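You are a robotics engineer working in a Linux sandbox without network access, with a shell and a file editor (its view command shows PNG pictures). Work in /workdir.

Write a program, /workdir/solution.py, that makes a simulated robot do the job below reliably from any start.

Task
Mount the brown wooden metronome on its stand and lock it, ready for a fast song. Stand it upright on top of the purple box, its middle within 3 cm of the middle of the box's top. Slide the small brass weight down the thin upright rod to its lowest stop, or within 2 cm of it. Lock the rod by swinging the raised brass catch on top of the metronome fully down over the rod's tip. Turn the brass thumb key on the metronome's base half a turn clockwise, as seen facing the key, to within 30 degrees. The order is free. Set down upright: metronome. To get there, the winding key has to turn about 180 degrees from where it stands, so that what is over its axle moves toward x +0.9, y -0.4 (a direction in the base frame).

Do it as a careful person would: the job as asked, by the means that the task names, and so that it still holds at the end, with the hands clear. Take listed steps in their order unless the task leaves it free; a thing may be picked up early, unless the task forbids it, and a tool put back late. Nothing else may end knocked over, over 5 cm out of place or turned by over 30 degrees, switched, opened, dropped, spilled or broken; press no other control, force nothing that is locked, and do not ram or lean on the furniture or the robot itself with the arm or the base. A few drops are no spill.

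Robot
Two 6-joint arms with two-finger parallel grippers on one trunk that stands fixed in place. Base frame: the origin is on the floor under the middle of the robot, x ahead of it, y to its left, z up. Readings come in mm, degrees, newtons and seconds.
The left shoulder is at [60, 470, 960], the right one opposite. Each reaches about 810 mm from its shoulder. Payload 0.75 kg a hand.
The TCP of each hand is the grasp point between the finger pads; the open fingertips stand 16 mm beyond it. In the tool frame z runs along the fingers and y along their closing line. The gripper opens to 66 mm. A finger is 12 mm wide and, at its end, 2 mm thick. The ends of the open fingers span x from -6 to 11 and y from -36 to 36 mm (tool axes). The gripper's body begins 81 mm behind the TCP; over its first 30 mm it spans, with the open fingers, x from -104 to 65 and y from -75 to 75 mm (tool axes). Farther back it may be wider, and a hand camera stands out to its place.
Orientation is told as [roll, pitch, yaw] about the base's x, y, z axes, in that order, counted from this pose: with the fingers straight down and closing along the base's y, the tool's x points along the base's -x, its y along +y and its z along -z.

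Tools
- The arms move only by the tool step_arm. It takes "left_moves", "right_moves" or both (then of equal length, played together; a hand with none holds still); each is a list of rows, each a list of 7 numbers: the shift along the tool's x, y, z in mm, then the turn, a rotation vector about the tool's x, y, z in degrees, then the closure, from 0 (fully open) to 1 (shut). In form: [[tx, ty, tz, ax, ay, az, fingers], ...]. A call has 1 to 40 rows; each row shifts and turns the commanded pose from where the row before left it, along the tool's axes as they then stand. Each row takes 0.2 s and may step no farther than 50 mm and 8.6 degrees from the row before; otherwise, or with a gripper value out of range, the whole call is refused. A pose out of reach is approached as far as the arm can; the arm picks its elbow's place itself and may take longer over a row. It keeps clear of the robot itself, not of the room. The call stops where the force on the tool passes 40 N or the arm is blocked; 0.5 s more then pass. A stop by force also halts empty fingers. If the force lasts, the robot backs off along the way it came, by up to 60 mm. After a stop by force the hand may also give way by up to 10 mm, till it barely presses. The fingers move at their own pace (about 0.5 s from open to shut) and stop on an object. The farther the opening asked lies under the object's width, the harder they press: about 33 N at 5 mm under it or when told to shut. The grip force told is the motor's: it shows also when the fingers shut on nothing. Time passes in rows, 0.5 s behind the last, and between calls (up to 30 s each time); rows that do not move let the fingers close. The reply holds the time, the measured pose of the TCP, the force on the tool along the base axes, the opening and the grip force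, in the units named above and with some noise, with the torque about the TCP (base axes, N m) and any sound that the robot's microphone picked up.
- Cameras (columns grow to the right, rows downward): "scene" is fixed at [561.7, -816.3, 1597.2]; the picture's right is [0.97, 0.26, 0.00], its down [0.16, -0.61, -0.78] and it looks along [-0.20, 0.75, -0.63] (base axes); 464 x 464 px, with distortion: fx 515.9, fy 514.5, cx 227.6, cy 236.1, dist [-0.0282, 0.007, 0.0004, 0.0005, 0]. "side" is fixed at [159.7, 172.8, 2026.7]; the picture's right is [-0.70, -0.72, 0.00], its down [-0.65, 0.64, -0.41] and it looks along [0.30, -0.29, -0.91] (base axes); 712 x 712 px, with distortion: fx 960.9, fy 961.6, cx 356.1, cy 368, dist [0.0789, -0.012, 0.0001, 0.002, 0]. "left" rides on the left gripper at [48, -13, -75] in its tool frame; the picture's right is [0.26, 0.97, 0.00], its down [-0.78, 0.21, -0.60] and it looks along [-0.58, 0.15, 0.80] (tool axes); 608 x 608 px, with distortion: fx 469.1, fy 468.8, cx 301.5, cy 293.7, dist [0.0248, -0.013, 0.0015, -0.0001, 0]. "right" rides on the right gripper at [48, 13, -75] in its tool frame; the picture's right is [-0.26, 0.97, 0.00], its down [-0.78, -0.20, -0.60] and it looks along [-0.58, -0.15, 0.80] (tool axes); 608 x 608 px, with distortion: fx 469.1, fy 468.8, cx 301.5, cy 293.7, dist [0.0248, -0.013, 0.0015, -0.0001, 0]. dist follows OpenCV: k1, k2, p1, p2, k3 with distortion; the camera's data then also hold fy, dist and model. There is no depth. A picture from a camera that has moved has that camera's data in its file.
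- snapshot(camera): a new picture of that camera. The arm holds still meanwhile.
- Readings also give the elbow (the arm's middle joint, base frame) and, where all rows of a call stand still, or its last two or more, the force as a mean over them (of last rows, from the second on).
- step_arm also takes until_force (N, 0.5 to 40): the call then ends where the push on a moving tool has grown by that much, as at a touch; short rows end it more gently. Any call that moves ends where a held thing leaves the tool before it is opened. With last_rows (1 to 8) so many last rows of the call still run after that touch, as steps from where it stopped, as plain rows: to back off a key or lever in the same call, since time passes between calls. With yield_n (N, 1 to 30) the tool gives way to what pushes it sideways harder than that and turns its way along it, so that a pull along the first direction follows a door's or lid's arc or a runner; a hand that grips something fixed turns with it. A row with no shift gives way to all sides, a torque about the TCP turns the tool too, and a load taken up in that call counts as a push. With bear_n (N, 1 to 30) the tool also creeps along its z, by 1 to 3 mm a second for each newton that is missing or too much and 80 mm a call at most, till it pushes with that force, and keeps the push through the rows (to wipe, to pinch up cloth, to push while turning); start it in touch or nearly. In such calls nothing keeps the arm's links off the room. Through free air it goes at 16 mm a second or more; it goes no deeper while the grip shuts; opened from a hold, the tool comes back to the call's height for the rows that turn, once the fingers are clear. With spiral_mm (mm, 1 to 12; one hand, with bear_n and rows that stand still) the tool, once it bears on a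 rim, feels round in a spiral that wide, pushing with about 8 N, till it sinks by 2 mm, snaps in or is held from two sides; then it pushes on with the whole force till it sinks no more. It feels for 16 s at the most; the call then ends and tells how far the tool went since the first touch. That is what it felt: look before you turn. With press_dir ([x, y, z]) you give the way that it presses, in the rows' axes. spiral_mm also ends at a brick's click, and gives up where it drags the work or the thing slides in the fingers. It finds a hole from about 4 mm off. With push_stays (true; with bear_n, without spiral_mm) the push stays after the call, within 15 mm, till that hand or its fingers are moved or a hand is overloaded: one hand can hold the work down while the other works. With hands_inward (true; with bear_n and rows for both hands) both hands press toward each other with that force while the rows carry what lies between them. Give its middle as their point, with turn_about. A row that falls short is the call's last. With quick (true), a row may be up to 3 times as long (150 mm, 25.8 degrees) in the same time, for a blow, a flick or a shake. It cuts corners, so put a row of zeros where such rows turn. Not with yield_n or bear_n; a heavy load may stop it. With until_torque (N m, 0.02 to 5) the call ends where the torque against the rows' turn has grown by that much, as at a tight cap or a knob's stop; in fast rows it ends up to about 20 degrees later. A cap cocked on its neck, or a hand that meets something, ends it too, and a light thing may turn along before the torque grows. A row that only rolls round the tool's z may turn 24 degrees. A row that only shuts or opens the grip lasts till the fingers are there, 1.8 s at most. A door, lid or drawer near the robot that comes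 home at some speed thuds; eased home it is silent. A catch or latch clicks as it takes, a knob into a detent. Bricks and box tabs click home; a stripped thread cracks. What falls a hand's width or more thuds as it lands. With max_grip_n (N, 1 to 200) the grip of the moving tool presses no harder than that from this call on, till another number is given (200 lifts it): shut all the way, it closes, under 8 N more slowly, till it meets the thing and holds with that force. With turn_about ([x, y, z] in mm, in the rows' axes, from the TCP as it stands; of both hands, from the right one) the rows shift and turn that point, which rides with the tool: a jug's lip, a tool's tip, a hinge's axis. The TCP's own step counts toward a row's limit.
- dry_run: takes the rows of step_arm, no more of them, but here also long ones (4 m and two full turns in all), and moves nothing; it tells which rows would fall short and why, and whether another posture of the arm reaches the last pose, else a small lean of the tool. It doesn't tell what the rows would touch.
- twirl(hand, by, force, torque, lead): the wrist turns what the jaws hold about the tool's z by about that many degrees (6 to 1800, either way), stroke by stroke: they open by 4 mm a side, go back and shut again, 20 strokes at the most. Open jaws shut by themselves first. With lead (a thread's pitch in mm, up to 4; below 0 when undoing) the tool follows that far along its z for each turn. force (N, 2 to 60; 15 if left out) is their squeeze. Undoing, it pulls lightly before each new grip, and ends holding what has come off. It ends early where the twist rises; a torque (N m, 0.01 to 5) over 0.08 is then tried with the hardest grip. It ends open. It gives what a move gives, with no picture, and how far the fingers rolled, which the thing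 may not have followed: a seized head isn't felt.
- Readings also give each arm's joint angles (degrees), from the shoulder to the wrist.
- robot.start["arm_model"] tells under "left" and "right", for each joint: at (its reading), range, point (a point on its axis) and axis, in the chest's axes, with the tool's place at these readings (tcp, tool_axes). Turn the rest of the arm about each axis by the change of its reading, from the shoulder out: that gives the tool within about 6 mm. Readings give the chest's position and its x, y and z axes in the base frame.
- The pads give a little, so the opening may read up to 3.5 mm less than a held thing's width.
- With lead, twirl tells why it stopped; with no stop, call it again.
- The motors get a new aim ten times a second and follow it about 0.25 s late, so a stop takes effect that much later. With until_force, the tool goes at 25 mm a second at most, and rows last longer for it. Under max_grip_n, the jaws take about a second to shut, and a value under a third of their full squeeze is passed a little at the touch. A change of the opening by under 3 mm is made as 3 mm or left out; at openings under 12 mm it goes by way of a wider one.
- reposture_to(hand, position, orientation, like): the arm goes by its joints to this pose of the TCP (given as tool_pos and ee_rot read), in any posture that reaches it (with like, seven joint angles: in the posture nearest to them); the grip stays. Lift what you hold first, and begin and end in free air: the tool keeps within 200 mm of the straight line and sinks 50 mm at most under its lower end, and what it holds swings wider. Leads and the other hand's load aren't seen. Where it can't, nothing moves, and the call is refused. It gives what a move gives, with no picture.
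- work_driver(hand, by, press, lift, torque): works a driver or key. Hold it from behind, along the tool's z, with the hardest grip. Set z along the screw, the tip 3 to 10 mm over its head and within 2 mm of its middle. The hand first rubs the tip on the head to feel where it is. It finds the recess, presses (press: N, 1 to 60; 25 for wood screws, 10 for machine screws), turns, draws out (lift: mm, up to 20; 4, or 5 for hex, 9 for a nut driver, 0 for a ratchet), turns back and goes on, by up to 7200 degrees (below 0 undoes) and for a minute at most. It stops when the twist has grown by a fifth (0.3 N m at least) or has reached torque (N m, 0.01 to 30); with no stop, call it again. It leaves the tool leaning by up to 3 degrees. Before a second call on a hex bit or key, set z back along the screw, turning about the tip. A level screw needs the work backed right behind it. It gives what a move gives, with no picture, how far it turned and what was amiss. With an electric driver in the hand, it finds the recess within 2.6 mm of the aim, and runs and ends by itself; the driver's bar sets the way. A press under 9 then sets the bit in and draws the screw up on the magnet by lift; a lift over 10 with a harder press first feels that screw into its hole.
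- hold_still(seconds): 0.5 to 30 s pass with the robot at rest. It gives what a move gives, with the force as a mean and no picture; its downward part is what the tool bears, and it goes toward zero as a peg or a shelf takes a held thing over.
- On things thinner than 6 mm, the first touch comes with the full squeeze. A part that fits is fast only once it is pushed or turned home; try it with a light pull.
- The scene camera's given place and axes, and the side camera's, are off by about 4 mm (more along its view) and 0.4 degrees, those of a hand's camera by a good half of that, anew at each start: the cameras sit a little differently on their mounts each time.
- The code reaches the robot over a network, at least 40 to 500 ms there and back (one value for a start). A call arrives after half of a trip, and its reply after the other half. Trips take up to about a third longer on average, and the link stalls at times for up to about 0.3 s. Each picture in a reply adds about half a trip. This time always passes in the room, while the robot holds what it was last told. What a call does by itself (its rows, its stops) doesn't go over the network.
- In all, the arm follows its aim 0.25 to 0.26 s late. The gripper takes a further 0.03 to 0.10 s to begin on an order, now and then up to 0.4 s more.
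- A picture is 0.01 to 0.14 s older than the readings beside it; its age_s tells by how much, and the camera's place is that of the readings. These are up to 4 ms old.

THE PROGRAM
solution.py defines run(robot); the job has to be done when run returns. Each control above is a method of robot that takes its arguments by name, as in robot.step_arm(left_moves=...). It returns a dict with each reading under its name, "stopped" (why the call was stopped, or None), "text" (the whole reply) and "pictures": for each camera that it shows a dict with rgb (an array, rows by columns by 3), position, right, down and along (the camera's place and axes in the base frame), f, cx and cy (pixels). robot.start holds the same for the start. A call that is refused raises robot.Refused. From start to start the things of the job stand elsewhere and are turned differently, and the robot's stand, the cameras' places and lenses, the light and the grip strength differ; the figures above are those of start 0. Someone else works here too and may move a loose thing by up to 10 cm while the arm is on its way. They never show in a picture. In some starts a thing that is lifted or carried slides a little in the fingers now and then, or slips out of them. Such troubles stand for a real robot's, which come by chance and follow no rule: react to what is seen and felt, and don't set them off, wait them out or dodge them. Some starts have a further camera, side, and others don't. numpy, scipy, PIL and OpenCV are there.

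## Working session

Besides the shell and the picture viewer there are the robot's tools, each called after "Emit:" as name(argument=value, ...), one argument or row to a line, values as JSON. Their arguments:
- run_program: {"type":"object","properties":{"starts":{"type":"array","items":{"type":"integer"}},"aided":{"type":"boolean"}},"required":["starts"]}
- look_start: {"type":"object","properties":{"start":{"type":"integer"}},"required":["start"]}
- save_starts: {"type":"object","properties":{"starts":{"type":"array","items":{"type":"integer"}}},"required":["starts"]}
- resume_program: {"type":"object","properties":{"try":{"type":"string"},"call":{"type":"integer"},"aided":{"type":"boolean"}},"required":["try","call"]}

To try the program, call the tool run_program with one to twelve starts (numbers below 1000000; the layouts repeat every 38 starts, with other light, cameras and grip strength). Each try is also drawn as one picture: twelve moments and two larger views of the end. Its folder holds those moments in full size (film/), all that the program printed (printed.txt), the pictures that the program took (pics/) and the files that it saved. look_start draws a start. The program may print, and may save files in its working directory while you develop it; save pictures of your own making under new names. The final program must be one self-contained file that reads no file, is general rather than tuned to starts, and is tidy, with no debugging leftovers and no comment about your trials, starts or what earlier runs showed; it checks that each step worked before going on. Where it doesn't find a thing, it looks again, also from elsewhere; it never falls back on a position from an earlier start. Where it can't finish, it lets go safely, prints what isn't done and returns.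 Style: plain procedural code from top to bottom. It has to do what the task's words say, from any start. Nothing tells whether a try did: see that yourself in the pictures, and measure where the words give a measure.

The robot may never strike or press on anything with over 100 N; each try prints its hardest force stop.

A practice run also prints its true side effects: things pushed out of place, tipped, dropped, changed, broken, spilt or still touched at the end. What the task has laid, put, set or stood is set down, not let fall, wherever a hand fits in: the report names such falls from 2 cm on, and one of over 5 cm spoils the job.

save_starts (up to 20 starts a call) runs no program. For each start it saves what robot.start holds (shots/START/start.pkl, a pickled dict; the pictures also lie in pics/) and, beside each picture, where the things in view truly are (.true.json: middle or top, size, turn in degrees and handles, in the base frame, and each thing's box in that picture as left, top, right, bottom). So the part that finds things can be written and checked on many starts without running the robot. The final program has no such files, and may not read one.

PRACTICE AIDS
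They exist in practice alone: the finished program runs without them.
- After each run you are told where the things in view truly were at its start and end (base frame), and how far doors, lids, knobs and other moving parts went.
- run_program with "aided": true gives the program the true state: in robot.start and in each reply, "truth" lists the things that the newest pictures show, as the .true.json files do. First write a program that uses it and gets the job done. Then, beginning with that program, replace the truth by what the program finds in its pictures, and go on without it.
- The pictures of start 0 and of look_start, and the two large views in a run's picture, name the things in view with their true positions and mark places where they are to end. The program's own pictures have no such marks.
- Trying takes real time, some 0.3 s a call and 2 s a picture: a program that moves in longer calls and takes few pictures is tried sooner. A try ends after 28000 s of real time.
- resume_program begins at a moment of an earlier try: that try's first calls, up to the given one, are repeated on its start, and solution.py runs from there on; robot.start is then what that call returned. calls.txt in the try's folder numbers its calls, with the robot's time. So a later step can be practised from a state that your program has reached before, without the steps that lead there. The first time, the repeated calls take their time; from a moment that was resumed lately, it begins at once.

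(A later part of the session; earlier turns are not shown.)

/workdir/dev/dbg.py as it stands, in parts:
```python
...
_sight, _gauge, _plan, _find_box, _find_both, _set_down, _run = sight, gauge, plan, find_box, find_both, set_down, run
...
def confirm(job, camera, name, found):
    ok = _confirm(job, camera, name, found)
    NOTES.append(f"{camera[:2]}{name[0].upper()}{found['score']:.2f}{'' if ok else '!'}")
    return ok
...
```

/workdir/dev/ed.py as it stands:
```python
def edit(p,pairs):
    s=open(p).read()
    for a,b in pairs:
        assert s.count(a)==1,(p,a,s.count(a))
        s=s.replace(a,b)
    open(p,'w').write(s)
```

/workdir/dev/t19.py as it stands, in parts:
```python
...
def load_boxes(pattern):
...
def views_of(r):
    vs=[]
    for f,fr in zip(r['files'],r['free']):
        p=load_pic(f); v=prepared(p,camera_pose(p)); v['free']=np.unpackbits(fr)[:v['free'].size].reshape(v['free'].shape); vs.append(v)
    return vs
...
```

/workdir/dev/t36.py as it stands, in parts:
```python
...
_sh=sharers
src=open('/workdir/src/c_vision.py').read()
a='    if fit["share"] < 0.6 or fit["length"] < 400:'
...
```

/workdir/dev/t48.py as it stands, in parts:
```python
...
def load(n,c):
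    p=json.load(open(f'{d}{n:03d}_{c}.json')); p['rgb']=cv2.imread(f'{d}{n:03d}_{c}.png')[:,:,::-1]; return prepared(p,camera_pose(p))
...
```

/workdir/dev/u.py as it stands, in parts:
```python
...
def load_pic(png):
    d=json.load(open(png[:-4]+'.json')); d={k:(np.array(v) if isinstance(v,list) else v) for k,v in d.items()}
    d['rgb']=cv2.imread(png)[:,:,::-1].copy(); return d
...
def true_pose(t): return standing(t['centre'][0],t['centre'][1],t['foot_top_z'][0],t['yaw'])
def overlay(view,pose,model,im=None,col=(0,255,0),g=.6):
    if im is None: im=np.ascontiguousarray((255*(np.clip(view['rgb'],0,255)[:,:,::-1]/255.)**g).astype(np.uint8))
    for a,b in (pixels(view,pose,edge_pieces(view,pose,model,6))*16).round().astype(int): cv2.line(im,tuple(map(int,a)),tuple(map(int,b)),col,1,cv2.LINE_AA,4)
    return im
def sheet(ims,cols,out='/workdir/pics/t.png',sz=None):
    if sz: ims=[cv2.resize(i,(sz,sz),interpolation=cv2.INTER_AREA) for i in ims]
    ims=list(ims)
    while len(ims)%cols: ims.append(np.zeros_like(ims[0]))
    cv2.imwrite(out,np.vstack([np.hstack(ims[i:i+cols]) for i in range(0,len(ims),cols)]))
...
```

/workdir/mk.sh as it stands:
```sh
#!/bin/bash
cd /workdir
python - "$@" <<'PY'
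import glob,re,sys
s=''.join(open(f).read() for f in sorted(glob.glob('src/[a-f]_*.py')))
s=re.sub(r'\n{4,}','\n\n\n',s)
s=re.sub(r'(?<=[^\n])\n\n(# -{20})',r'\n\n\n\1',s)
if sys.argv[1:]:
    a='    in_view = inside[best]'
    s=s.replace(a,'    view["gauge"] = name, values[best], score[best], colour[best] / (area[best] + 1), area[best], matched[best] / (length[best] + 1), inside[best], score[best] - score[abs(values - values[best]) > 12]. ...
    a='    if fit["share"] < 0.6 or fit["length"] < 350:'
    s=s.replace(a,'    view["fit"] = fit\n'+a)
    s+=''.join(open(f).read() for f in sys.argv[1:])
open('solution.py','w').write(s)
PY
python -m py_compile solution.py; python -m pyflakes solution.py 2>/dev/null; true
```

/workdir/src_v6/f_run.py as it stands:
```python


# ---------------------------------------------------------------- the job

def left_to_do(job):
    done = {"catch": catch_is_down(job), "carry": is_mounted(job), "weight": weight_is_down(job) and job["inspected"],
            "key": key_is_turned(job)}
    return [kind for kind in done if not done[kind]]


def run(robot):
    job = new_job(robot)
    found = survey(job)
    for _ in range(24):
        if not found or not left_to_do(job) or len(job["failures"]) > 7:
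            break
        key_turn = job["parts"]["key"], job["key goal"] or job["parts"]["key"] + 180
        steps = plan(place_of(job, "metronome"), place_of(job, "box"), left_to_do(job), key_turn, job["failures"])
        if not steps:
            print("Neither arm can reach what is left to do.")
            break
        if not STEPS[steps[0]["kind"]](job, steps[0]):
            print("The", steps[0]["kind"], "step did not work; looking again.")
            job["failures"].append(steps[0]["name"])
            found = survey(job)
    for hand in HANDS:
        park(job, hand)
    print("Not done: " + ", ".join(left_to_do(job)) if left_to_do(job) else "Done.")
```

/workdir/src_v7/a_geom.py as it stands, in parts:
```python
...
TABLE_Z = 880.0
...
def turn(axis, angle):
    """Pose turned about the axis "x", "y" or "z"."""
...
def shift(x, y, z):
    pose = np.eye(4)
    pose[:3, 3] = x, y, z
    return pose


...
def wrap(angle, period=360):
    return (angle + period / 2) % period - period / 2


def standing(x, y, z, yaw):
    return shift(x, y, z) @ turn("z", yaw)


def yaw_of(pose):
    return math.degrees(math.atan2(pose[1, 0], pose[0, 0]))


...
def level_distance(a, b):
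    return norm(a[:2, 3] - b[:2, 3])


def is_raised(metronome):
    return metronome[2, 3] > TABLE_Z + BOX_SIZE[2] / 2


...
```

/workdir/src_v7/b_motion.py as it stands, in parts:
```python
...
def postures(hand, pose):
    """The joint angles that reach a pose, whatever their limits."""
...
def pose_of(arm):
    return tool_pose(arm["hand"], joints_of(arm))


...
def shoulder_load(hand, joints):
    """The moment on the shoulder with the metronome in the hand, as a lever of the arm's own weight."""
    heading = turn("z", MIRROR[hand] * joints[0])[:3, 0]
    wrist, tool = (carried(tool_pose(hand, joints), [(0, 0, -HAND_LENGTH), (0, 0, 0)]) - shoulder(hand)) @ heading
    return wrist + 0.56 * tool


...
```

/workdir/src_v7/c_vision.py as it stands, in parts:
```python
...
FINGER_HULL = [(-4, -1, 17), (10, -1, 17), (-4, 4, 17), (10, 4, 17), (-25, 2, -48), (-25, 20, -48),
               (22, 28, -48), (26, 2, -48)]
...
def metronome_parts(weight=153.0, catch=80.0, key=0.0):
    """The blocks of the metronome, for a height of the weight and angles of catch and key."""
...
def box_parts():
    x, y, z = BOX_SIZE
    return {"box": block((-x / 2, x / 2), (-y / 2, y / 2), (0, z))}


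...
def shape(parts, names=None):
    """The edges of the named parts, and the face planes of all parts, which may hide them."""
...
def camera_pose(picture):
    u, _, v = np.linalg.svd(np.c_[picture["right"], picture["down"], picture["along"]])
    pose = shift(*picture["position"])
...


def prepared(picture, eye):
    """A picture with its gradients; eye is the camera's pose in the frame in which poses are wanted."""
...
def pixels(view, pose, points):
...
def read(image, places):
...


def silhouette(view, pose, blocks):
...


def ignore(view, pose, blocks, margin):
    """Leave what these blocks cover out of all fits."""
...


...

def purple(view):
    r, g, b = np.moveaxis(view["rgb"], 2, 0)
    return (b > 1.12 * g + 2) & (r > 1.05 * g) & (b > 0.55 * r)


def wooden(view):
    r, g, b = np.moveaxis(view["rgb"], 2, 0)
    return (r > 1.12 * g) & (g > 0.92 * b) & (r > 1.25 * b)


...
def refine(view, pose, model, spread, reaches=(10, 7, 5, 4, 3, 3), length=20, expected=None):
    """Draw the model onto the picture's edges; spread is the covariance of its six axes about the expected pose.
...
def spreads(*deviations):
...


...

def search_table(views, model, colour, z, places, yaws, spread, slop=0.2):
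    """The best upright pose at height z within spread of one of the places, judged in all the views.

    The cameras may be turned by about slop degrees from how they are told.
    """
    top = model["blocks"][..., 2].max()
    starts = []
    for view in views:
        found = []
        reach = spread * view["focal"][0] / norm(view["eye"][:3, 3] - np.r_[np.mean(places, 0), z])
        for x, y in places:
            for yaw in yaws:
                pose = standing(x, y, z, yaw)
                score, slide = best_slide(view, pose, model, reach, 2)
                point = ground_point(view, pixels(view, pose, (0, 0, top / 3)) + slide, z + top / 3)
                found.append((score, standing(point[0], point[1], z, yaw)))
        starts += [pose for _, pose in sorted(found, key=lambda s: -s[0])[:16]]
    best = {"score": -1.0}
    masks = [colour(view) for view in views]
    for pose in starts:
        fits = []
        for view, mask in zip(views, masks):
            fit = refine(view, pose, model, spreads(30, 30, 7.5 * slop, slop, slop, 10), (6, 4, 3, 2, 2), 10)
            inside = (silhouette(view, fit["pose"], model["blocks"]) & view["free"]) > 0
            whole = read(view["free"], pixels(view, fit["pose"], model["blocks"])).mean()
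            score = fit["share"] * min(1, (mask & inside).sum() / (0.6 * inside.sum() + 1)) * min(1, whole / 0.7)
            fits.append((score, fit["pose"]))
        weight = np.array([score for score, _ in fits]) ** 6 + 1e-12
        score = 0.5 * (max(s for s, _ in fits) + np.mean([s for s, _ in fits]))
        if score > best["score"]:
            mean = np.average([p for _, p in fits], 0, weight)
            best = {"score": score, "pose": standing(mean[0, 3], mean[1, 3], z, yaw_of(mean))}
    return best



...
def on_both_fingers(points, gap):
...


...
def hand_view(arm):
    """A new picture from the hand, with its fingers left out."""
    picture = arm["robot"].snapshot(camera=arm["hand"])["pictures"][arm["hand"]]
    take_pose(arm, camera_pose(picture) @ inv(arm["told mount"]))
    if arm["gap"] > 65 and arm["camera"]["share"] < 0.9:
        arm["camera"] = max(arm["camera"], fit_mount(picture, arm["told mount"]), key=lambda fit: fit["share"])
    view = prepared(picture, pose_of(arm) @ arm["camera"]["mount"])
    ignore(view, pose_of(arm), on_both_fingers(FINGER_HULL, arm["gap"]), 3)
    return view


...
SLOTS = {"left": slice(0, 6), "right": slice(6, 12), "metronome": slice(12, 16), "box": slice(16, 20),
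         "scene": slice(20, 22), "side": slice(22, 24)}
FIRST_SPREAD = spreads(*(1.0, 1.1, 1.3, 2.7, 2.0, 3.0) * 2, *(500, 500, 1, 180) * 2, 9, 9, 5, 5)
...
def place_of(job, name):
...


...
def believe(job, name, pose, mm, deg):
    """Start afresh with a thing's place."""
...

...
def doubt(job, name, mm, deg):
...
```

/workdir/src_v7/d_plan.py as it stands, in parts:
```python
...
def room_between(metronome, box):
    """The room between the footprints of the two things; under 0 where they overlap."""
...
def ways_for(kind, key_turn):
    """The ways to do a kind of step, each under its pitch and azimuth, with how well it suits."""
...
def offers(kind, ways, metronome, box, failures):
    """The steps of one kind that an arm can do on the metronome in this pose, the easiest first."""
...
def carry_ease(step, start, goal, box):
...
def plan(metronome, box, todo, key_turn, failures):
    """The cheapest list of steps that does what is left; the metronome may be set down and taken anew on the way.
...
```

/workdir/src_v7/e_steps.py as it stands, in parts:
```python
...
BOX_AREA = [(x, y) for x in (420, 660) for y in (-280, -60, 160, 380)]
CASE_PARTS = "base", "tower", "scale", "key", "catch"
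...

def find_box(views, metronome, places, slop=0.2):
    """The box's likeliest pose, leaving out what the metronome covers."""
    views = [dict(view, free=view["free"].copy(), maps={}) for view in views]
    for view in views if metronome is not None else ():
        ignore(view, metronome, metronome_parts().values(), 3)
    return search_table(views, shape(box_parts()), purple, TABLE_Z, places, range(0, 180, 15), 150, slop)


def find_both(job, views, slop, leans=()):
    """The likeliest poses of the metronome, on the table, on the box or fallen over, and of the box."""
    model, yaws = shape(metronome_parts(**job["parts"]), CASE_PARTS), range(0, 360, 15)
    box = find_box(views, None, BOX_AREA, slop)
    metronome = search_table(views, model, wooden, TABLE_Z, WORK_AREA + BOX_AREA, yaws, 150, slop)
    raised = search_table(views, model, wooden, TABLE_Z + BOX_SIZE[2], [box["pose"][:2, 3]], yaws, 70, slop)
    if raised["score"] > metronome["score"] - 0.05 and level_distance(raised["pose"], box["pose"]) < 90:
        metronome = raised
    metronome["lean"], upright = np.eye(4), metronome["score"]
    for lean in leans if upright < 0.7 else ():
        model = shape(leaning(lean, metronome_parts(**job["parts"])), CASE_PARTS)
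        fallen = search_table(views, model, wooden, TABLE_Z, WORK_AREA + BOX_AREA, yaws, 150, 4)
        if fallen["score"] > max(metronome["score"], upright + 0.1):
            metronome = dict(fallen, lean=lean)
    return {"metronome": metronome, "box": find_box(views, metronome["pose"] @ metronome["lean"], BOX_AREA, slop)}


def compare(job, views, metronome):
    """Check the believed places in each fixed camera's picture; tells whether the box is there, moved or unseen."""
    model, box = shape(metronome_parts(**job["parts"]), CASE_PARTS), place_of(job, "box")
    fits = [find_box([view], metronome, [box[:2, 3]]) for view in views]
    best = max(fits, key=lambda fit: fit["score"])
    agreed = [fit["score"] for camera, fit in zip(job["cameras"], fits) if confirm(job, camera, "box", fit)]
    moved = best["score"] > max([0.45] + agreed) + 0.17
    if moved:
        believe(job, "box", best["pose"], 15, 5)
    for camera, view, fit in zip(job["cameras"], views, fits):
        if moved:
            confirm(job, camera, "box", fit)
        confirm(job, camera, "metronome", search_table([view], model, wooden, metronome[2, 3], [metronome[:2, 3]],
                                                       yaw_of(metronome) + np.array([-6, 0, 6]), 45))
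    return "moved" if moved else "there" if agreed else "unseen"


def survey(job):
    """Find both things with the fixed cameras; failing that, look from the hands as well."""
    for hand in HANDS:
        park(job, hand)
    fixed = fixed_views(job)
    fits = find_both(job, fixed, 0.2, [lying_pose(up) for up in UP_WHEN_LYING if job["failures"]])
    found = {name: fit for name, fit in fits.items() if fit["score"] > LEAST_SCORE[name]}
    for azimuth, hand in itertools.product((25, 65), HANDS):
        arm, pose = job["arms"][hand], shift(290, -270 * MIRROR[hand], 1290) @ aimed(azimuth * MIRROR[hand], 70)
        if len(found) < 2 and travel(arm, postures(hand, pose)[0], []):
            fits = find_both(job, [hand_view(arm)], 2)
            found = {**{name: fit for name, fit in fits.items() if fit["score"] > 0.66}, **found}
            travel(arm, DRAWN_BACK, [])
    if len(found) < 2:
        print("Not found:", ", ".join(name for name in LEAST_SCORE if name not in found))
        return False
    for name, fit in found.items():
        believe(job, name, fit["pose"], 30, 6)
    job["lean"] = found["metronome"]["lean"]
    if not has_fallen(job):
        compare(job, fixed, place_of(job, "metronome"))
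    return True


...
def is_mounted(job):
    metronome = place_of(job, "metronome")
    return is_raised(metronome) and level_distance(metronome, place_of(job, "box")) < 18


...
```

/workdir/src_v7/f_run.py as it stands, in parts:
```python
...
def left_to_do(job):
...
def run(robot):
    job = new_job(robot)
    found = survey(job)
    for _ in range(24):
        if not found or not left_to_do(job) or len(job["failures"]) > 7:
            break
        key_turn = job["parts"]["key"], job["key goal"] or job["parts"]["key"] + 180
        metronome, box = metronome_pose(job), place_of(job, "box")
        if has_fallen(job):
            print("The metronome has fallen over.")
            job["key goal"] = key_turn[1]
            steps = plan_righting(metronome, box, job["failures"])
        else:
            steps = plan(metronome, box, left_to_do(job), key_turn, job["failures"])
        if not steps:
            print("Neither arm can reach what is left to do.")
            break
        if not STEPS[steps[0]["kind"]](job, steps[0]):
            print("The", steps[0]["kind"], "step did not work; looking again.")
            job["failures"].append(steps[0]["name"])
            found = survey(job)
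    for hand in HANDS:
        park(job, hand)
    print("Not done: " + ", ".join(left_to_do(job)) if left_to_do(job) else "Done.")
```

```bash
cd /workdir && cat dev/ed.py; cd dev && python - <<'PY'
from ed import edit
edit('/workdir/src/c_vision.py',[
('''def search_table(views, model, colour, z, places, yaws, spread, slop=0.2):
    """The best upright pose at height z within spread of one of the places, judged in all the views.

    The cameras may be turned by about slop degrees from how they are told.
    """
''','''def best_upright(views, model, colour, starts, slop=0.2):
    """The best upright pose next to one of the starts, judged in all the views.

    The cameras may be turned by about slop degrees from how they are told.
    """
    best, masks = {"score": -1.0}, [colour(view) for view in views]
    for pose in starts:
        fits = []
        for view, mask in zip(views, masks):
            fit = refine(view, pose, model, spreads(30, 30, 7.5 * slop, slop, slop, 10), (6, 4, 3, 2, 2), 10)
            inside = (silhouette(view, fit["pose"], model["blocks"]) & view["free"]) > 0
            whole = read(view["free"], pixels(view, fit["pose"], model["blocks"])).mean()
            score = fit["share"] * min(1, (mask & inside).sum() / (0.6 * inside.sum() + 1)) * min(1, whole / 0.7)
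            fits.append((score, fit["pose"]))
        weight = np.array([score for score, _ in fits]) ** 6 + 1e-12
        score = 0.5 * (max(s for s, _ in fits) + np.mean([s for s, _ in fits]))
        if score > best["score"]:
            mean = np.average([p for _, p in fits], 0, weight)
            best = {"score": score, "pose": standing(mean[0, 3], mean[1, 3], pose[2, 3], yaw_of(mean))}
    return best


def search_table(views, model, colour, z, places, yaws, spread, slop=0.2):
    """The best upright pose at height z within spread of one of the places."""
'''),
('''    best = {"score": -1.0}
    masks = [colour(view) for view in views]
    for pose in starts:
        fits = []
        for view, mask in zip(views, masks):
            fit = refine(view, pose, model, spreads(30, 30, 7.5 * slop, slop, slop, 10), (6, 4, 3, 2, 2), 10)
            inside = (silhouette(view, fit["pose"], model["blocks"]) & view["free"]) > 0
            whole = read(view["free"], pixels(view, fit["pose"], model["blocks"])).mean()
            score = fit["share"] * min(1, (mask & inside).sum() / (0.6 * inside.sum() + 1)) * min(1, whole / 0.7)
            fits.append((score, fit["pose"]))
        weight = np.array([score for score, _ in fits]) ** 6 + 1e-12
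        score = 0.5 * (max(s for s, _ in fits) + np.mean([s for s, _ in fits]))
        if score > best["score"]:
            mean = np.average([p for _, p in fits], 0, weight)
            best = {"score": score, "pose": standing(mean[0, 3], mean[1, 3], z, yaw_of(mean))}
    return best
''','''    return best_upright(views, model, colour, starts, slop)
''')])
PY
cat > t49.py <<'PY'
import sys; A=sys.argv[1:]; sys.argv=sys.argv[:1]
exec(open('t19.py').read())
cv2.setNumThreads(1)
rng=np.random.default_rng(int(A[0]))
R=[r for r in load_boxes('0[2-4]*') if 'pedal box' in r['truth'] and 'metronome' in r['truth']]
print(len(R)); out=[]; first={}
model=shape(box_parts())
for r in R:
    if sum(map(ord,r['run']))%2!=int(A[0]): continue
    t=true_pose(r['truth']['pedal box'])
    try: V=views_of(r)
    except Exception as e: continue
    for k,v in enumerate(V):
        f=find_box([v],r['metronome'],[r['place']])
        ignore(v,r['metronome'],metronome_parts().values(),3)
        key=r['run'],k
        if key not in first: first[key]=(f['pose']-t)[:2,3] if level_distance(f['pose'],t)<25 else np.zeros(2)
        at=shift(*first[key],0)@t
        near=lambda p:best_upright([v],model,purple,[shift(x,y,0)@p for x,y in ((0,0),(6,0),(-6,0),(0,6),(0,-6))])
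        s=near(shift(*rng.normal(0,2,2),0)@at)
        wrong=[]
        for i in range(3):
            a,dist=rng.uniform(0,6.28),rng.uniform(25,100)
            w=near(shift(dist*np.cos(a),dist*np.sin(a),0)@at@turn('z',rng.choice([0,0,rng.uniform(-20,20)])))
            wrong.append((dist,w['score'],level_distance(w['pose'],at)))
        out.append(dict(run=r['run'],n=r['n'],k=k,room=room_between(r['metronome'],t),z=r['metronome'][2,3],score=f['score'],err=level_distance(f['pose'],at),yerr=wrap(yaw_of(f['pose'])-yaw_of(t),180),stay=s['score'],serr=level_distance(s['pose'],at),wrong=wrong,file=r['files'][k]))
    pickle.dump(out,open(f'/tmp/t49_{A[0]}.pkl','wb'))
PY
(OMP_NUM_THREADS=1 python t49.py 0 > /tmp/a0.txt 2>&1 &); OMP_NUM_THREADS=1 timeout 560 python t49.py 1; cat /tmp/a0.txt
```

```text
def edit(p,pairs):
    s=open(p).read()
    for a,b in pairs:
        assert s.count(a)==1,(p,a,s.count(a))
        s=s.replace(a,b)
    open(p,'w').write(s)
365
365
```

```bash
cd /workdir/dev; pgrep -af t49; ls -la /tmp/t49_*; cat > t50.py <<'PY'
import pickle,numpy as np
R=sum((pickle.load(open(f'/tmp/t49_{i}.pkl','rb')) for i in (0,1)),[])
print(len(R))
for k in (0,1):
  for name,sel in (('free',lambda r:r['room']>=0),('covered',lambda r:r['room']<0)):
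    S=[r for r in R if r['k']==k and sel(r)]
    sc=np.array([r['score'] for r in S]); st=np.array([r['stay'] for r in S]); err=np.array([r['err'] for r in S]); se=np.array([r['serr'] for r in S])
    print('cam',k,name,len(S),'search pct',np.percentile(sc,[0,5,25,50]).round(2),'stay pct',np.percentile(st,[0,5,25,50]).round(2),'false',(err>12).sum(),'stay false',(se>12).sum())
    for r in S:
        if r['err']>12 and r['score']>0.42: print('    ',r['run'],r['n'],round(r['z']),'score %.2f err %.0f yaw %.0f stay %.2f serr %.0f'%(r['score'],r['err'],r['yerr'],r['stay'],r['serr']))
    w=np.array([(r['score'],x[1],x[2]) for r in S for x in r['wrong'] if x[2]>15 and r['err']<12])
    print('   wrong stay pct',np.percentile(w[:,1],[50,90,99,100]).round(2),'margin pct',np.percentile(w[:,0]-w[:,1],[0,1,5,10,50]).round(2))
PY
python t50.py
```

```text
-rw-r--r-- 1 agent agent  96933 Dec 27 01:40 /tmp/t49_0.pkl
-rw-r--r-- 1 agent agent 109535 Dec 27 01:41 /tmp/t49_1.pkl
565
cam 0 free 240 search pct [0.32 0.61 0.84 0.89] stay pct [0.46 0.61 0.84 0.89] false 22 stay false 8
     022_start131 25 880 score 0.52 err 16 yaw -16 stay 0.51 serr 2
     022_start144 24 879 score 0.70 err 21 yaw 11 stay 0.86 serr 10
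     039_start254 6 880 score 0.60 err 36 yaw -83 stay 0.59 serr 11
     039_start254 24 881 score 0.64 err 30 yaw 85 stay 0.59 serr 11
     039_start254 57 880 score 0.62 err 22 yaw -82 stay 0.75 serr 9
     039_start254 63 879 score 0.58 err 22 yaw -82 stay 0.76 serr 8
     039_start254 73 913 score 0.61 err 70 yaw 89 stay 0.46 serr 13
     039_start254 82 880 score 0.78 err 13 yaw -0 stay 0.79 serr 12
     039_start254 88 881 score 0.74 err 40 yaw 1 stay 0.78 serr 12
     039_start256 6 880 score 0.86 err 26 yaw -0 stay 0.87 serr 25
     039_start256 24 880 score 0.86 err 26 yaw -0 stay 0.86 serr 25
     039_start256 32 898 score 0.75 err 26 yaw 0 stay 0.75 serr 25
     039_start256 41 879 score 0.85 err 26 yaw -0 stay 0.86 serr 25
     039_start256 47 881 score 0.86 err 26 yaw -0 stay 0.86 serr 25
     022_start145 39 879 score 0.61 err 15 yaw -15 stay 0.48 serr 3
     029_start227 58 880 score 0.68 err 24 yaw 2 stay 0.82 serr 0
     029_start230 55 880 score 0.51 err 27 yaw 88 stay 0.49 serr 4
     029_start230 65 880 score 0.57 err 15 yaw 5 stay 0.49 serr 4
     031_start224 26 880 score 0.77 err 19 yaw -0 stay 0.65 serr 0
     039_start255 25 879 score 0.70 err 39 yaw -89 stay 0.65 serr 1
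     039_start255 35 880 score 0.70 err 39 yaw -89 stay 0.65 serr 2
   wrong stay pct [0.33 0.59 0.7  0.72] margin pct [-0.08  0.09  0.22  0.27  0.54]
cam 0 covered 112 search pct [0.02 0.24 0.63 0.83] stay pct [0.06 0.33 0.64 0.83] false 15 stay false 1
     022_start148 28 974 score 0.68 err 40 yaw -89 stay 0.63 serr 2
     029_start224 58 969 score 0.48 err 47 yaw 86 stay 0.33 serr 2
     039_start254 95 967 score 0.62 err 20 yaw 9 stay 0.74 serr 9
     039_start256 60 969 score 0.61 err 28 yaw -2 stay 0.41 serr 8
     039_start256 69 945 score 0.52 err 20 yaw -1 stay 0.52 serr 10
     039_start253 82 945 score 0.59 err 18 yaw 77 stay 0.80 serr 1
   wrong stay pct [0.2  0.45 0.63 0.75] margin pct [0.06 0.13 0.29 0.34 0.59]
cam 1 free 145 search pct [0.23 0.4  0.9  0.92] stay pct [0.34 0.43 0.89 0.92] false 3 stay false 0
     022_start145 39 879 score 0.62 err 28 yaw 88 stay 0.53 serr 0
   wrong stay pct [0.18 0.44 0.71 0.85] margin pct [0.09 0.21 0.3  0.38 0.72]
cam 1 covered 68 search pct [0.01 0.12 0.6  0.71] stay pct [0.   0.22 0.65 0.79] false 11 stay false 0
     022_start144 55 970 score 0.50 err 42 yaw 87 stay 0.34 serr 1
     025_start212 54 966 score 0.51 err 32 yaw -85 stay 0.35 serr 3
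   wrong stay pct [0.04 0.23 0.56 0.64] margin pct [0.04 0.04 0.21 0.39 0.66]
```

```bash
cd /workdir/dev && cat > t51.py <<'PY'
import sys; A=sys.argv[1:]; sys.argv=sys.argv[:1]
exec(open('t19.py').read())
cases=[('039_start254',6,0),('039_start254',73,0),('039_start254',88,0),('039_start255',25,0),('022_start148',28,0),('029_start230',55,0),('022_start145',39,1),('031_start224',26,0),('039_start256',60,0),('039_start253',82,0),('029_start227',58,0),('022_start144',24,0)]
ims=[]
for run,n,k in cases:
    r=[r for r in load_boxes(run) if r['n']==n][0]
    v=views_of(r)[k]; t=true_pose(r['truth']['pedal box'])
    f=find_box([v],r['metronome'],[r['place']])
    ignore(v,r['metronome'],metronome_parts().values(),3)
    c=pixels(v,t,(0,0,50)).round().astype(int); w=70 if k==0 else 100
    crop=lambda im:cv2.resize(cv2.copyMakeBorder(im,w,w,w,w,0)[c[1]:c[1]+2*w,c[0]:c[0]+2*w],(260,260),interpolation=cv2.INTER_CUBIC)
    im=overlay(v,f['pose'],shape(box_parts())); im[v['free']==0]=im[v['free']==0]*0.6
    m=np.dstack([purple(v)*255,v['free']*60,purple(v)*255]).astype(np.uint8)
    a=crop(im); cv2.putText(a,f"{run[-3:]} {n} {f['score']:.2f}",(3,15),0,.55,(0,255,255),2)
    ims+= [a,crop(m)]
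sheet(ims,6)
PY
python t51.py
```

```text
(no output)
```

View /workdir/pics/t.png

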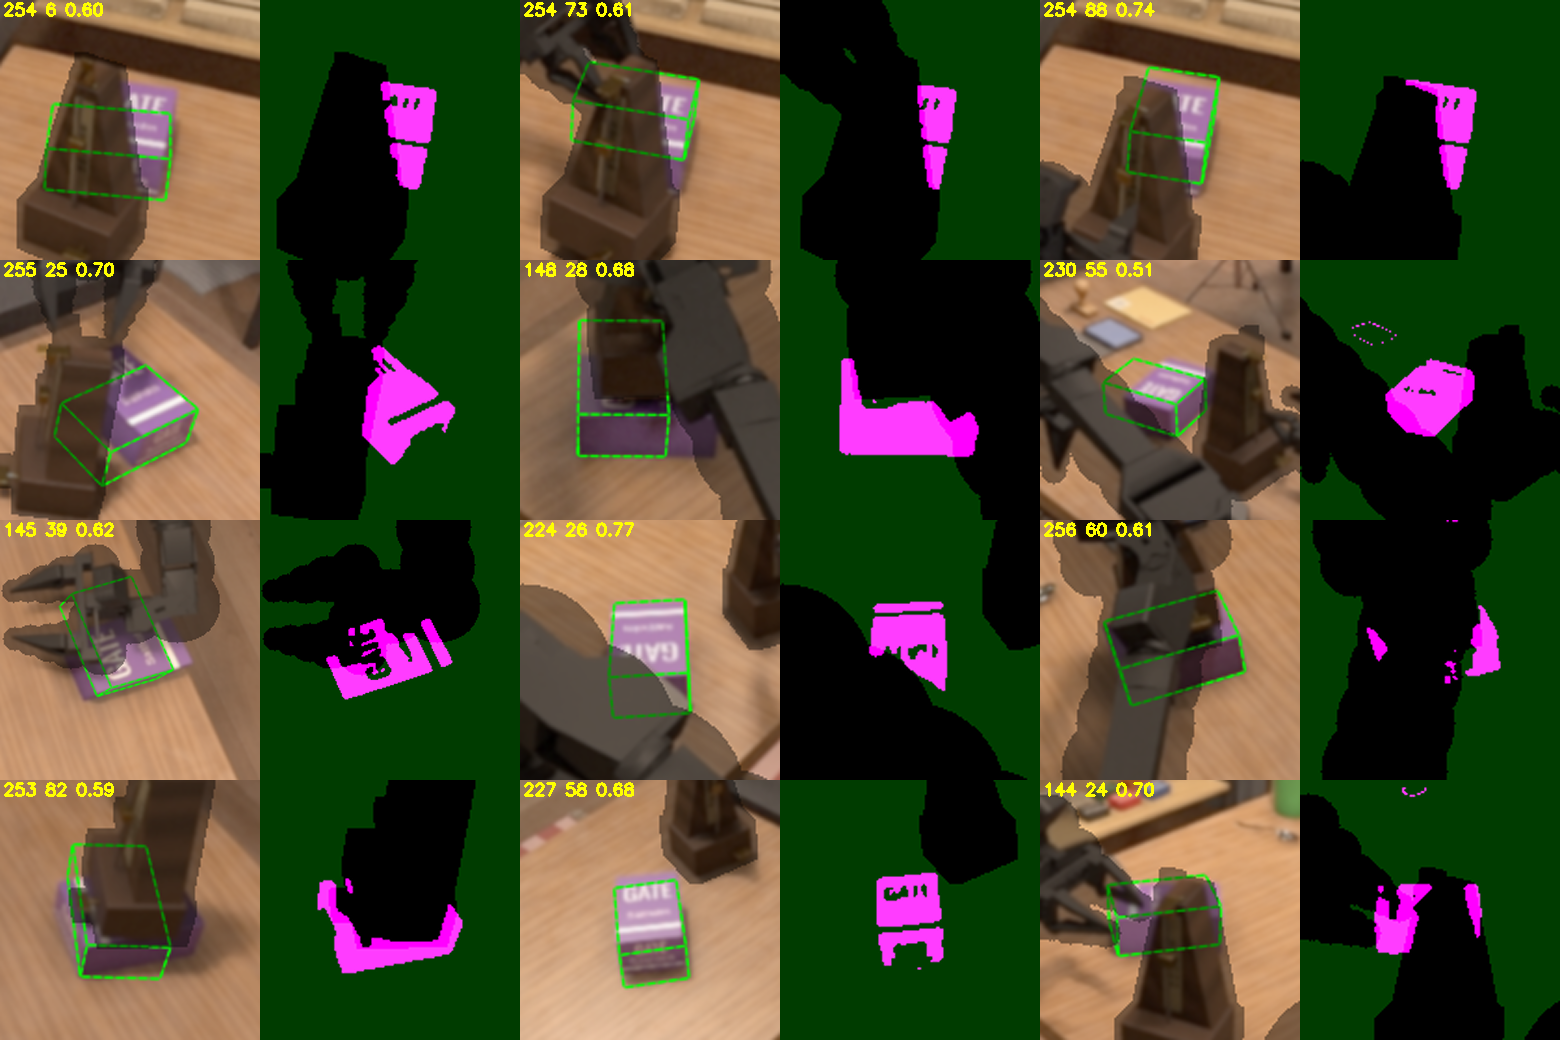

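```bash
cd /workdir/dev && python - <<'PY'
from ed import edit
edit('/workdir/src/c_vision.py',[
('''def purple(view):
    r, g, b = np.moveaxis(view["rgb"], 2, 0)
    return (b > 1.12 * g + 2) & (r > 1.05 * g) & (b > 0.55 * r)


def wooden(view):
    r, g, b = np.moveaxis(view["rgb"], 2, 0)
    return (r > 1.12 * g) & (g > 0.92 * b) & (r > 1.25 * b)
''','''def colours_in(view, region):
    return view["rgb"][(region & view["free"]) > 0].T


def purple_share(view, region):
    r, g, b = colours_in(view, region)
    return ((b > 1.12 * g + 2) & (r > 1.05 * g) & (b > 0.55 * r)).sum() / (len(r) + 1)


def purple(view, region):
    """Up to 1 for a region that is mostly purple, with no purple just outside it."""
    around_it = cv2.dilate(region, np.ones((13, 13))) - cv2.dilate(region, np.ones((5, 5)))
    return min(1, purple_share(view, region) / 0.6) * max(0, 1 - 2.5 * purple_share(view, around_it))


def wooden(view, region):
    """Up to 1 for a region that is mostly brown."""
    r, g, b = colours_in(view, region)
    return min(1, ((r > 1.12 * g) & (g > 0.92 * b) & (r > 1.25 * b)).sum() / (0.6 * len(r) + 1))
'''),
('''    ignore(view, pose_of(arm), on_both_fingers(FINGER_HULL, arm["gap"]), 3)''','''    ignore(view, pose_of(arm), on_both_fingers(FINGER_HULL, arm["gap"]), 3)'''),
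('''    best, masks = {"score": -1.0}, [colour(view) for view in views]
''','''    best = {"score": -1.0}
'''),
('''        for view, mask in zip(views, masks):
''','''        for view in views:
'''),
('''            inside = (silhouette(view, fit["pose"], model["blocks"]) & view["free"]) > 0
''',''),
('''            score = fit["share"] * min(1, (mask & inside).sum() / (0.6 * inside.sum() + 1)) * min(1, whole / 0.7)
''','''            score = fit["share"] * colour(view, silhouette(view, fit["pose"], model["blocks"])) * min(1, whole / 0.7)
''')])
PY
grep -n "purple\|wooden" ../src/*.py
cp /tmp/t49_0.pkl /tmp/old49_0.pkl; cp /tmp/t49_1.pkl /tmp/old49_1.pkl
(OMP_NUM_THREADS=1 timeout 560 python t49.py 0 > /tmp/a0.txt 2>&1 &); OMP_NUM_THREADS=1 timeout 560 python t49.py 1; sleep 5; pgrep -af t49; cat /tmp/a0.txt
```

```text
../src/a_geom.py:1:"""Set the metronome's weight, catch and key, and stand it on the purple box.
../src/c_vision.py:146:def purple_share(view, region):
../src/c_vision.py:151:def purple(view, region):
../src/c_vision.py:152:    """Up to 1 for a region that is mostly purple, with no purple just outside it."""
../src/c_vision.py:154:    return min(1, purple_share(view, region) / 0.6) * max(0, 1 - 2.5 * purple_share(view, around_it))
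../src/c_vision.py:157:def wooden(view, region):
../src/e_steps.py:54:    return search_table(views, shape(box_parts()), purple, TABLE_Z, places, range(0, 180, 15), 150, slop)
../src/e_steps.py:61:    metronome = search_table(views, model, wooden, TABLE_Z, WORK_AREA + BOX_AREA, yaws, 150, slop)
../src/e_steps.py:62:    raised = search_table(views, model, wooden, TABLE_Z + BOX_SIZE[2], [box["pose"][:2, 3]], yaws, 70, slop)
../src/e_steps.py:68:        fallen = search_table(views, model, wooden, TABLE_Z, WORK_AREA + BOX_AREA, yaws, 150, 4)
../src/e_steps.py:86:        confirm(job, camera, "metronome", search_table([view], model, wooden, metronome[2, 3], [metronome[:2, 3]],
365
365
```

```bash
cd /workdir/dev && python t50.py; python - <<'PY'
import pickle,numpy as np
N=sum((pickle.load(open(f'/tmp/t49_{i}.pkl','rb')) for i in (0,1)),[])
O=sum((pickle.load(open(f'/tmp/old49_{i}.pkl','rb')) for i in (0,1)),[])
print(len(N),len(O))
d=np.array([n['stay']-o['stay'] for n,o in zip(N,O)]); print('stay change pct',np.percentile(d,[0,1,5,25,50,95]).round(2))
for n,o in zip(N,O):
    if n['stay']<o['stay']-0.12: print(n['run'],n['n'],n['k'],round(o['stay'],2),round(n['stay'],2),round(n['serr']))
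PY
```

```text
565
cam 0 free 240 search pct [0.22 0.54 0.84 0.89] stay pct [0.46 0.51 0.84 0.89] false 20 stay false 8
     022_start144 24 879 score 0.70 err 21 yaw 11 stay 0.86 serr 10
     039_start254 6 880 score 0.44 err 37 yaw -5 stay 0.59 serr 11
     039_start254 24 881 score 0.47 err 30 yaw 85 stay 0.59 serr 11
     039_start254 57 880 score 0.56 err 30 yaw -4 stay 0.75 serr 9
     039_start254 63 879 score 0.52 err 37 yaw -6 stay 0.76 serr 8
     039_start254 73 913 score 0.53 err 70 yaw 89 stay 0.46 serr 12
     039_start254 82 880 score 0.78 err 13 yaw -0 stay 0.79 serr 12
     039_start254 88 881 score 0.73 err 40 yaw 1 stay 0.78 serr 12
     039_start256 6 880 score 0.86 err 26 yaw -0 stay 0.87 serr 25
     039_start256 24 880 score 0.86 err 26 yaw -0 stay 0.86 serr 25
     039_start256 32 898 score 0.75 err 26 yaw 0 stay 0.75 serr 25
     039_start256 41 879 score 0.85 err 26 yaw -0 stay 0.86 serr 25
     039_start256 47 881 score 0.86 err 26 yaw -0 stay 0.86 serr 25
     022_start145 39 879 score 0.60 err 15 yaw -15 stay 0.48 serr 3
     029_start230 65 880 score 0.57 err 15 yaw 5 stay 0.49 serr 4
     031_start224 5 880 score 0.52 err 50 yaw 90 stay 0.46 serr 6
     031_start224 26 880 score 0.77 err 13 yaw -0 stay 0.50 serr 7
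     031_start224 29 880 score 0.54 err 50 yaw 90 stay 0.48 serr 7
     031_start224 34 881 score 0.54 err 50 yaw 90 stay 0.48 serr 7
   wrong stay pct [0.11 0.35 0.61 0.71] margin pct [-0.15  0.2   0.34  0.5   0.76]
cam 0 covered 112 search pct [0.02 0.24 0.63 0.83] stay pct [0.06 0.33 0.64 0.83] false 13 stay false 2
     029_start224 58 969 score 0.48 err 47 yaw 86 stay 0.33 serr 2
     039_start254 95 967 score 0.61 err 28 yaw -2 stay 0.74 serr 9
     039_start256 60 969 score 0.61 err 28 yaw -2 stay 0.42 serr 8
     039_start256 69 945 score 0.52 err 20 yaw -1 stay 0.52 serr 10
   wrong stay pct [0.1  0.29 0.47 0.64] margin pct [0.12 0.2  0.35 0.44 0.68]
cam 1 free 145 search pct [0.09 0.4  0.9  0.92] stay pct [0.34 0.43 0.89 0.92] false 2 stay false 0
   wrong stay pct [0.06 0.25 0.6  0.67] margin pct [0.24 0.31 0.37 0.52 0.84]
cam 1 covered 68 search pct [0.01 0.11 0.6  0.71] stay pct [0.   0.22 0.65 0.79] false 10 stay false 0
     022_start144 55 970 score 0.46 err 42 yaw 87 stay 0.34 serr 1
     025_start212 54 966 score 0.51 err 32 yaw -85 stay 0.35 serr 3
   wrong stay pct [0.03 0.19 0.41 0.45] margin pct [0.04 0.04 0.19 0.39 0.69]
565 565
stay change pct [-0.15 -0.    0.    0.    0.    0.  ]
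031_start224 5 0 0.61 0.46 6
031_start224 26 0 0.65 0.5 7
031_start224 29 0 0.63 0.48 7
031_start224 34 0 0.63 0.48 7
```

```bash
cd /workdir/dev && python - <<'PY'
from ed import edit
edit('/workdir/src/e_steps.py',[
('''def find_box(views, metronome, places, slop=0.2):
    """The box's likeliest pose, leaving out what the metronome covers."""
    views = [dict(view, free=view["free"].copy(), maps={}) for view in views]
    for view in views if metronome is not None else ():
        ignore(view, metronome, metronome_parts().values(), 3)
    return search_table(views, shape(box_parts()), purple, TABLE_Z, places, range(0, 180, 15), 150, slop)
''','''def poses_near(pose, shifts, yaws=(0,)):
    return [pose @ standing(x, y, 0, yaw) for x in shifts for y in shifts for yaw in yaws]


def find_box(views, metronome, last, places, slop=0.2):
    """The box's likeliest pose, leaving out what the metronome covers.

    A half-hidden box fits in several ways, so its last pose is kept unless another is clearly better.
    """
    model, views = shape(box_parts()), [dict(view, free=view["free"].copy(), maps={}) for view in views]
    for view in views if metronome is not None else ():
        ignore(view, metronome, metronome_parts().values(), 3)
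    rough = search_table(views, model, purple, TABLE_Z, places, range(0, 180, 15), 150, slop)
    found = best_upright(views, model, purple, poses_near(rough["pose"], (0, -14, 14, -28, 28), (0, 90)), slop)
    kept = best_upright(views, model, purple, poses_near(last, (0, -7, 7)), slop)
    return dict(kept, kept=True) if kept["score"] > max(0.1, found["score"] - 0.15) else found
''')])
PY
python - <<'PY'
s=open('/workdir/dev/t49.py').read()
s=s.replace("f=find_box([v],r['metronome'],[r['place']])","f=find_box([v],r['metronome'],np.eye(4),[r['place']])").replace("<25 else","<30 else")
open('/workdir/dev/t49.py','w').write(s)
PY
cp /tmp/t49_0.pkl /tmp/old49_0.pkl; cp /tmp/t49_1.pkl /tmp/old49_1.pkl
(OMP_NUM_THREADS=1 python t49.py 0 > /tmp/a0.txt 2>&1 &); time OMP_NUM_THREADS=1 python t49.py 1; while pgrep -f t49.py >/dev/null; do sleep 3; done; cat /tmp/a0.txt; python t50.py
```

```text
365
365
565
cam 0 free 240 search pct [0.42 0.62 0.85 0.89] stay pct [0.24 0.62 0.84 0.89] false 11 stay false 5
     022_start144 24 879 score 0.70 err 22 yaw 11 stay 0.86 serr 10
     029_start224 1 880 score 0.64 err 36 yaw 1 stay 0.62 serr 13
     029_start224 6 880 score 0.62 err 37 yaw 0 stay 0.62 serr 13
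     029_start224 24 881 score 0.62 err 37 yaw 0 stay 0.62 serr 13
     029_start224 51 879 score 0.89 err 12 yaw 0 stay 0.89 serr 12
     031_start230 9 880 score 0.62 err 26 yaw -1 stay 0.48 serr 0
     039_start254 73 913 score 0.59 err 26 yaw 1 stay 0.58 serr 22
     022_start145 30 897 score 0.57 err 37 yaw 90 stay 0.50 serr 3
     022_start145 39 879 score 0.62 err 12 yaw -12 stay 0.48 serr 3
     029_start230 55 880 score 0.53 err 22 yaw -1 stay 0.49 serr 4
   wrong stay pct [0.1  0.35 0.6  0.72] margin pct [0.11 0.23 0.39 0.51 0.76]
cam 0 covered 112 search pct [0.02 0.33 0.67 0.83] stay pct [0.06 0.34 0.64 0.83] false 12 stay false 0
     029_start224 58 969 score 0.48 err 36 yaw 88 stay 0.32 serr 9
     031_start227 43 972 score 0.63 err 18 yaw 2 stay 0.54 serr 6
     039_start254 104 946 score 0.43 err 14 yaw -9 stay 0.35 serr 6
     022_start143 67 944 score 0.67 err 23 yaw 4 stay 0.62 serr 0
     022_start143 74 945 score 0.59 err 22 yaw -1 stay 0.49 serr 1
     029_start227 83 946 score 0.57 err 36 yaw 12 stay 0.57 serr 9
   wrong stay pct [0.1  0.29 0.49 0.58] margin pct [0.04 0.22 0.36 0.45 0.68]
cam 1 free 145 search pct [0.27 0.4  0.89 0.92] stay pct [0.34 0.43 0.89 0.92] false 1 stay false 0
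   wrong stay pct [0.06 0.25 0.6  0.67] margin pct [0.05 0.27 0.36 0.5  0.84]
cam 1 covered 68 search pct [0.   0.1  0.6  0.72] stay pct [0.   0.22 0.65 0.79] false 11 stay false 0
     022_start144 55 970 score 0.46 err 41 yaw 88 stay 0.34 serr 1
     022_start146 71 970 score 0.46 err 16 yaw -16 stay 0.78 serr 10
     025_start212 54 966 score 0.52 err 35 yaw -87 stay 0.34 serr 3
   wrong stay pct [0.03 0.19 0.43 0.45] margin pct [0.04 0.23 0.36 0.44 0.72]
real	6m13.155s
user	6m4.:00s
sys	0m0.868s
```

```bash
cd /workdir/dev && python - <<'PY'
from ed import edit
edit('/workdir/src/e_steps.py',[
('''    model, yaws = shape(metronome_parts(**job["parts"]), CASE_PARTS), range(0, 360, 15)
    box = find_box(views, None, BOX_AREA, slop)
''','''    model, yaws, last = shape(metronome_parts(**job["parts"]), CASE_PARTS), range(0, 360, 15), place_of(job, "box")
    box = find_box(views, None, last, BOX_AREA, slop)
'''),
('''        metronome = raised
    metronome["lean"], upright''','''        metronome = raised
    metronome["lean"], upright'''),
('''    return {"metronome": metronome, "box": find_box(views, metronome["pose"] @ metronome["lean"], BOX_AREA, slop)}
''','''    if is_raised(metronome["pose"]) and level_distance(metronome["pose"], last) < 45:
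        box = dict(metronome, pose=last, kept=True)
    else:
        box = find_box(views, metronome["pose"] @ metronome["lean"], last, BOX_AREA, slop)
    return {"metronome": metronome, "box": box}
'''),
('''    fits = [find_box([view], metronome, [box[:2, 3]]) for view in views]
''','''    fits = [find_box([view], metronome, shift(*job["mean"][SLOTS[camera]], 0) @ box, [box[:2, 3]])
            for camera, view in zip(job["cameras"], views)]
'''),
('''    for name, fit in found.items():
        believe(job, name, fit["pose"], 30, 6)
''','''    for name, fit in found.items():
        if fit.get("kept"):
            doubt(job, name, 4, 3)
        else:
            believe(job, name, fit["pose"], 30, 6)
'''),
('level_distance(metronome, place_of(job, "box")) < 18','level_distance(metronome, place_of(job, "box")) < 20'),
])
edit('/workdir/dev/dbg.py',[
('''def find_box(views, metronome, places, slop=0.2):
    f = _find_box(views, metronome, places, slop)
    return f
''','''def find_box(views, metronome, last, places, slop=0.2):
    f = _find_box(views, metronome, last, places, slop)
    return f
'''),
('''{found['score']:.2f}{'' if ok else '!'}''','''{found['score']:.2f}{'k' * ('kept' in found)}{'' if ok else '!'}''')])
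PY
cat > t52.py <<'PY'
exec(open('u.py').read())
np.set_printoptions(suppress=True,linewidth=200)
met,box=standing(611,18,945,-66),standing(609,-18,880,114)
ways=ways_for("carry",None)
for s in offers("carry",ways,met,box,[]): 
    goal=standing(609,-18,945,-66)
    print(s['name'],s['flip'],round(s['score'],2),round(carry_ease(s,met,goal,box),2), round(shoulder_load(s['hand'],postures(s['hand'],met@s['way'][-1])[s['flip']])))
for k in ('weight','key'):
    print(k,[(s['name'],round(s['score'],2)) for s in offers(k,ways_for(k,(0,180)),met,box,[])[:3]])
PY
python t52.py
```

```text
('carry', 'right', 0, 0.0) 1 0.52 -1.46 937
('carry', 'right', 0, 0.0) 0 0.5 -1.47 937
('carry', 'left', 10, -90.0) 0 0.08 -1.17 925
('carry', 'left', 10, -90.0) 1 0.07 -1.2 925
('carry', 'right', 10, 0.0) 0 0.05 -1.58 942
('carry', 'right', 10, 0.0) 1 0.04 -1.61 942
weight [(('weight', 'right', 10, 0.0), np.float64(0.83)), (('weight', 'right', 10, 0.0), np.float64(0.83)), (('weight', 'right', 20, 0.0), np.float64(0.23))]
key [(('key', 'right', 0, 0), np.float64(0.98))]
```

```bash
cd /workdir/dev && python - <<'PY'
from ed import edit
edit('/workdir/src/f_run.py',[
('''            steps = plan(metronome, box, left_to_do(job), key_turn, job["failures"])
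''','''            steps = plan(metronome, box, left_to_do(job), key_turn, job["failures"])
            settings = [kind for kind in left_to_do(job) if kind != "carry"]
            if not steps and settings:
                steps = plan(metronome, box, settings, key_turn, job["failures"])
''')])
PY
cat emu.py; cat > t48.py <<'PY'
exec(open('u.py').read())
np.set_printoptions(suppress=True,linewidth=200)
d='/workdir/runs/043_start271/pics/'
def load(n,c):
    p=load_pic(f'{d}{n:03d}_{c}.png'); return prepared(p,camera_pose(p))
for cams in (("scene","side"),("scene",)):
  job={"parts":{"weight":153.,"catch":0.,"key":0.},"mean":np.zeros(24),"spread":FIRST_SPREAD.copy(),"cameras":cams}
  for n in (6,82,109,116,135):
    v=[load(n+i,c) for i,c in enumerate(cams)]
    t=time.process_time(); f=find_both(job,v,0.2)
    for name,fit in f.items():
        if fit.get("kept"): doubt(job,name,4,3)
        else: believe(job,name,fit["pose"],30,6)
    t1=time.process_time(); r=compare(job,v,place_of(job,"metronome"))
    print(n,*(f"{k} {x['score']:.2f}{'k'*('kept' in x)} {x['pose'][:3,3].round()} {yaw_of(x['pose']):.0f}" for k,x in f.items()),r,job["mean"][12:].round(),round(t1-t,1),round(time.process_time()-t1,1))
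PY
python t48.py
```

```text
_new_job, _survey, _carry = new_job, survey, carry
EMU = {}
def new_job(robot):
    job = _new_job(robot)
    EMU["rng"] = np.random.default_rng(int(np.asarray(robot.start["pictures"]["scene"]["rgb"]).sum()))
    job["cameras"] = ["scene"]
    return job
def nudge(job, name):
    a = EMU["rng"].uniform(0, 2 * math.pi)
    d = np.array([90 * math.cos(a), 90 * math.sin(a), 0, EMU["rng"].uniform(-20, 20)])
    job["mean"][SLOTS[name]] += d
    log("PLAN EMU", name, d.round())
def survey(job):
    ok = _survey(job)
    if "m" not in EMU:
        EMU["m"] = 1; nudge(job, "metronome")
    return ok
def carry(job, step):
    if "b" not in EMU and is_raised(step["goal"]):
        EMU["b"] = 1; nudge(job, "box")
    return _carry(job, step)
STEPS["carry"] = carry
6 metronome 0.82 [ 378. -123.  880.] -108 box 0.79 [608. -17. 880.] 113 there [ 378. -123.  880. -108.  607.  -18.  880.  113.    2.    1.   -1.   -0.] 10.1 2.4
82 metronome 0.87 [421. -96. 880.] -98 box 0.79k [608. -17. 880.] 113 there [421. -96. 880. -98. 606. -18. 880. 113.   2.   1.  -1.  -0.] 10.1 2.4
109 metronome 0.84 [588. -24. 945.] -67 box 0.84k [606. -18. 880.] 113 there [588. -25. 945. -67. 606. -20. 880. 113.   2.   2.  -1.  -1.] 7.1 2.3
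116 metronome 0.85 [588. -24. 945.] -66 box 0.85k [606. -20. 880.] 113 there [588. -25. 945. -67. 606. -21. 880. 113.   1.   2.  -1.  -1.] 7.2 2.4
135 metronome 0.84 [611.  18. 945.] -66 box 0.84k [606. -21. 880.] 113 there [610.  18. 945. -66. 607. -20. 880. 113.   1.   2.  -1.  -1.] 7.1 2.3
6 metronome 0.78 [ 382. -118.  880.] -108 box 0.92 [608. -17. 880.] 113 there [ 381. -121.  880. -108.  609.  -17.  880.  113.   -0.   -0.    0.    0.] 3.4 1.0
82 metronome 0.80 [424. -95. 880.] -97 box 0.92k [608. -17. 880.] 113 there [424. -95. 880. -97. 608. -16. 880. 113.  -0.  -0.   0.   0.] 3.4 1.0
109 metronome 0.83 [588. -23. 945.] -67 box 0.83k [608. -16. 880.] 113 there [588. -23. 945. -67. 609. -16. 880. 113.  -0.  -0.   0.   0.] 2.3 1.0
116 metronome 0.82 [588. -23. 945.] -67 box 0.82k [609. -16. 880.] 113 unseen [588. -23. 945. -67. 609. -16. 880. 113.  -0.  -0.   0.   0.] 2.3 1.0
135 metronome 0.85 [611.  20. 945.] -66 box 0.85k [609. -16. 880.] 113 there [611.  20. 945. -66. 609. -17. 880. 113.  -0.  -0.   0.   0.] 2.3 1.0
```

```bash
cd /workdir && ./mk.sh dev/dbg.py dev/emu.py
```

```text
(no output)
```

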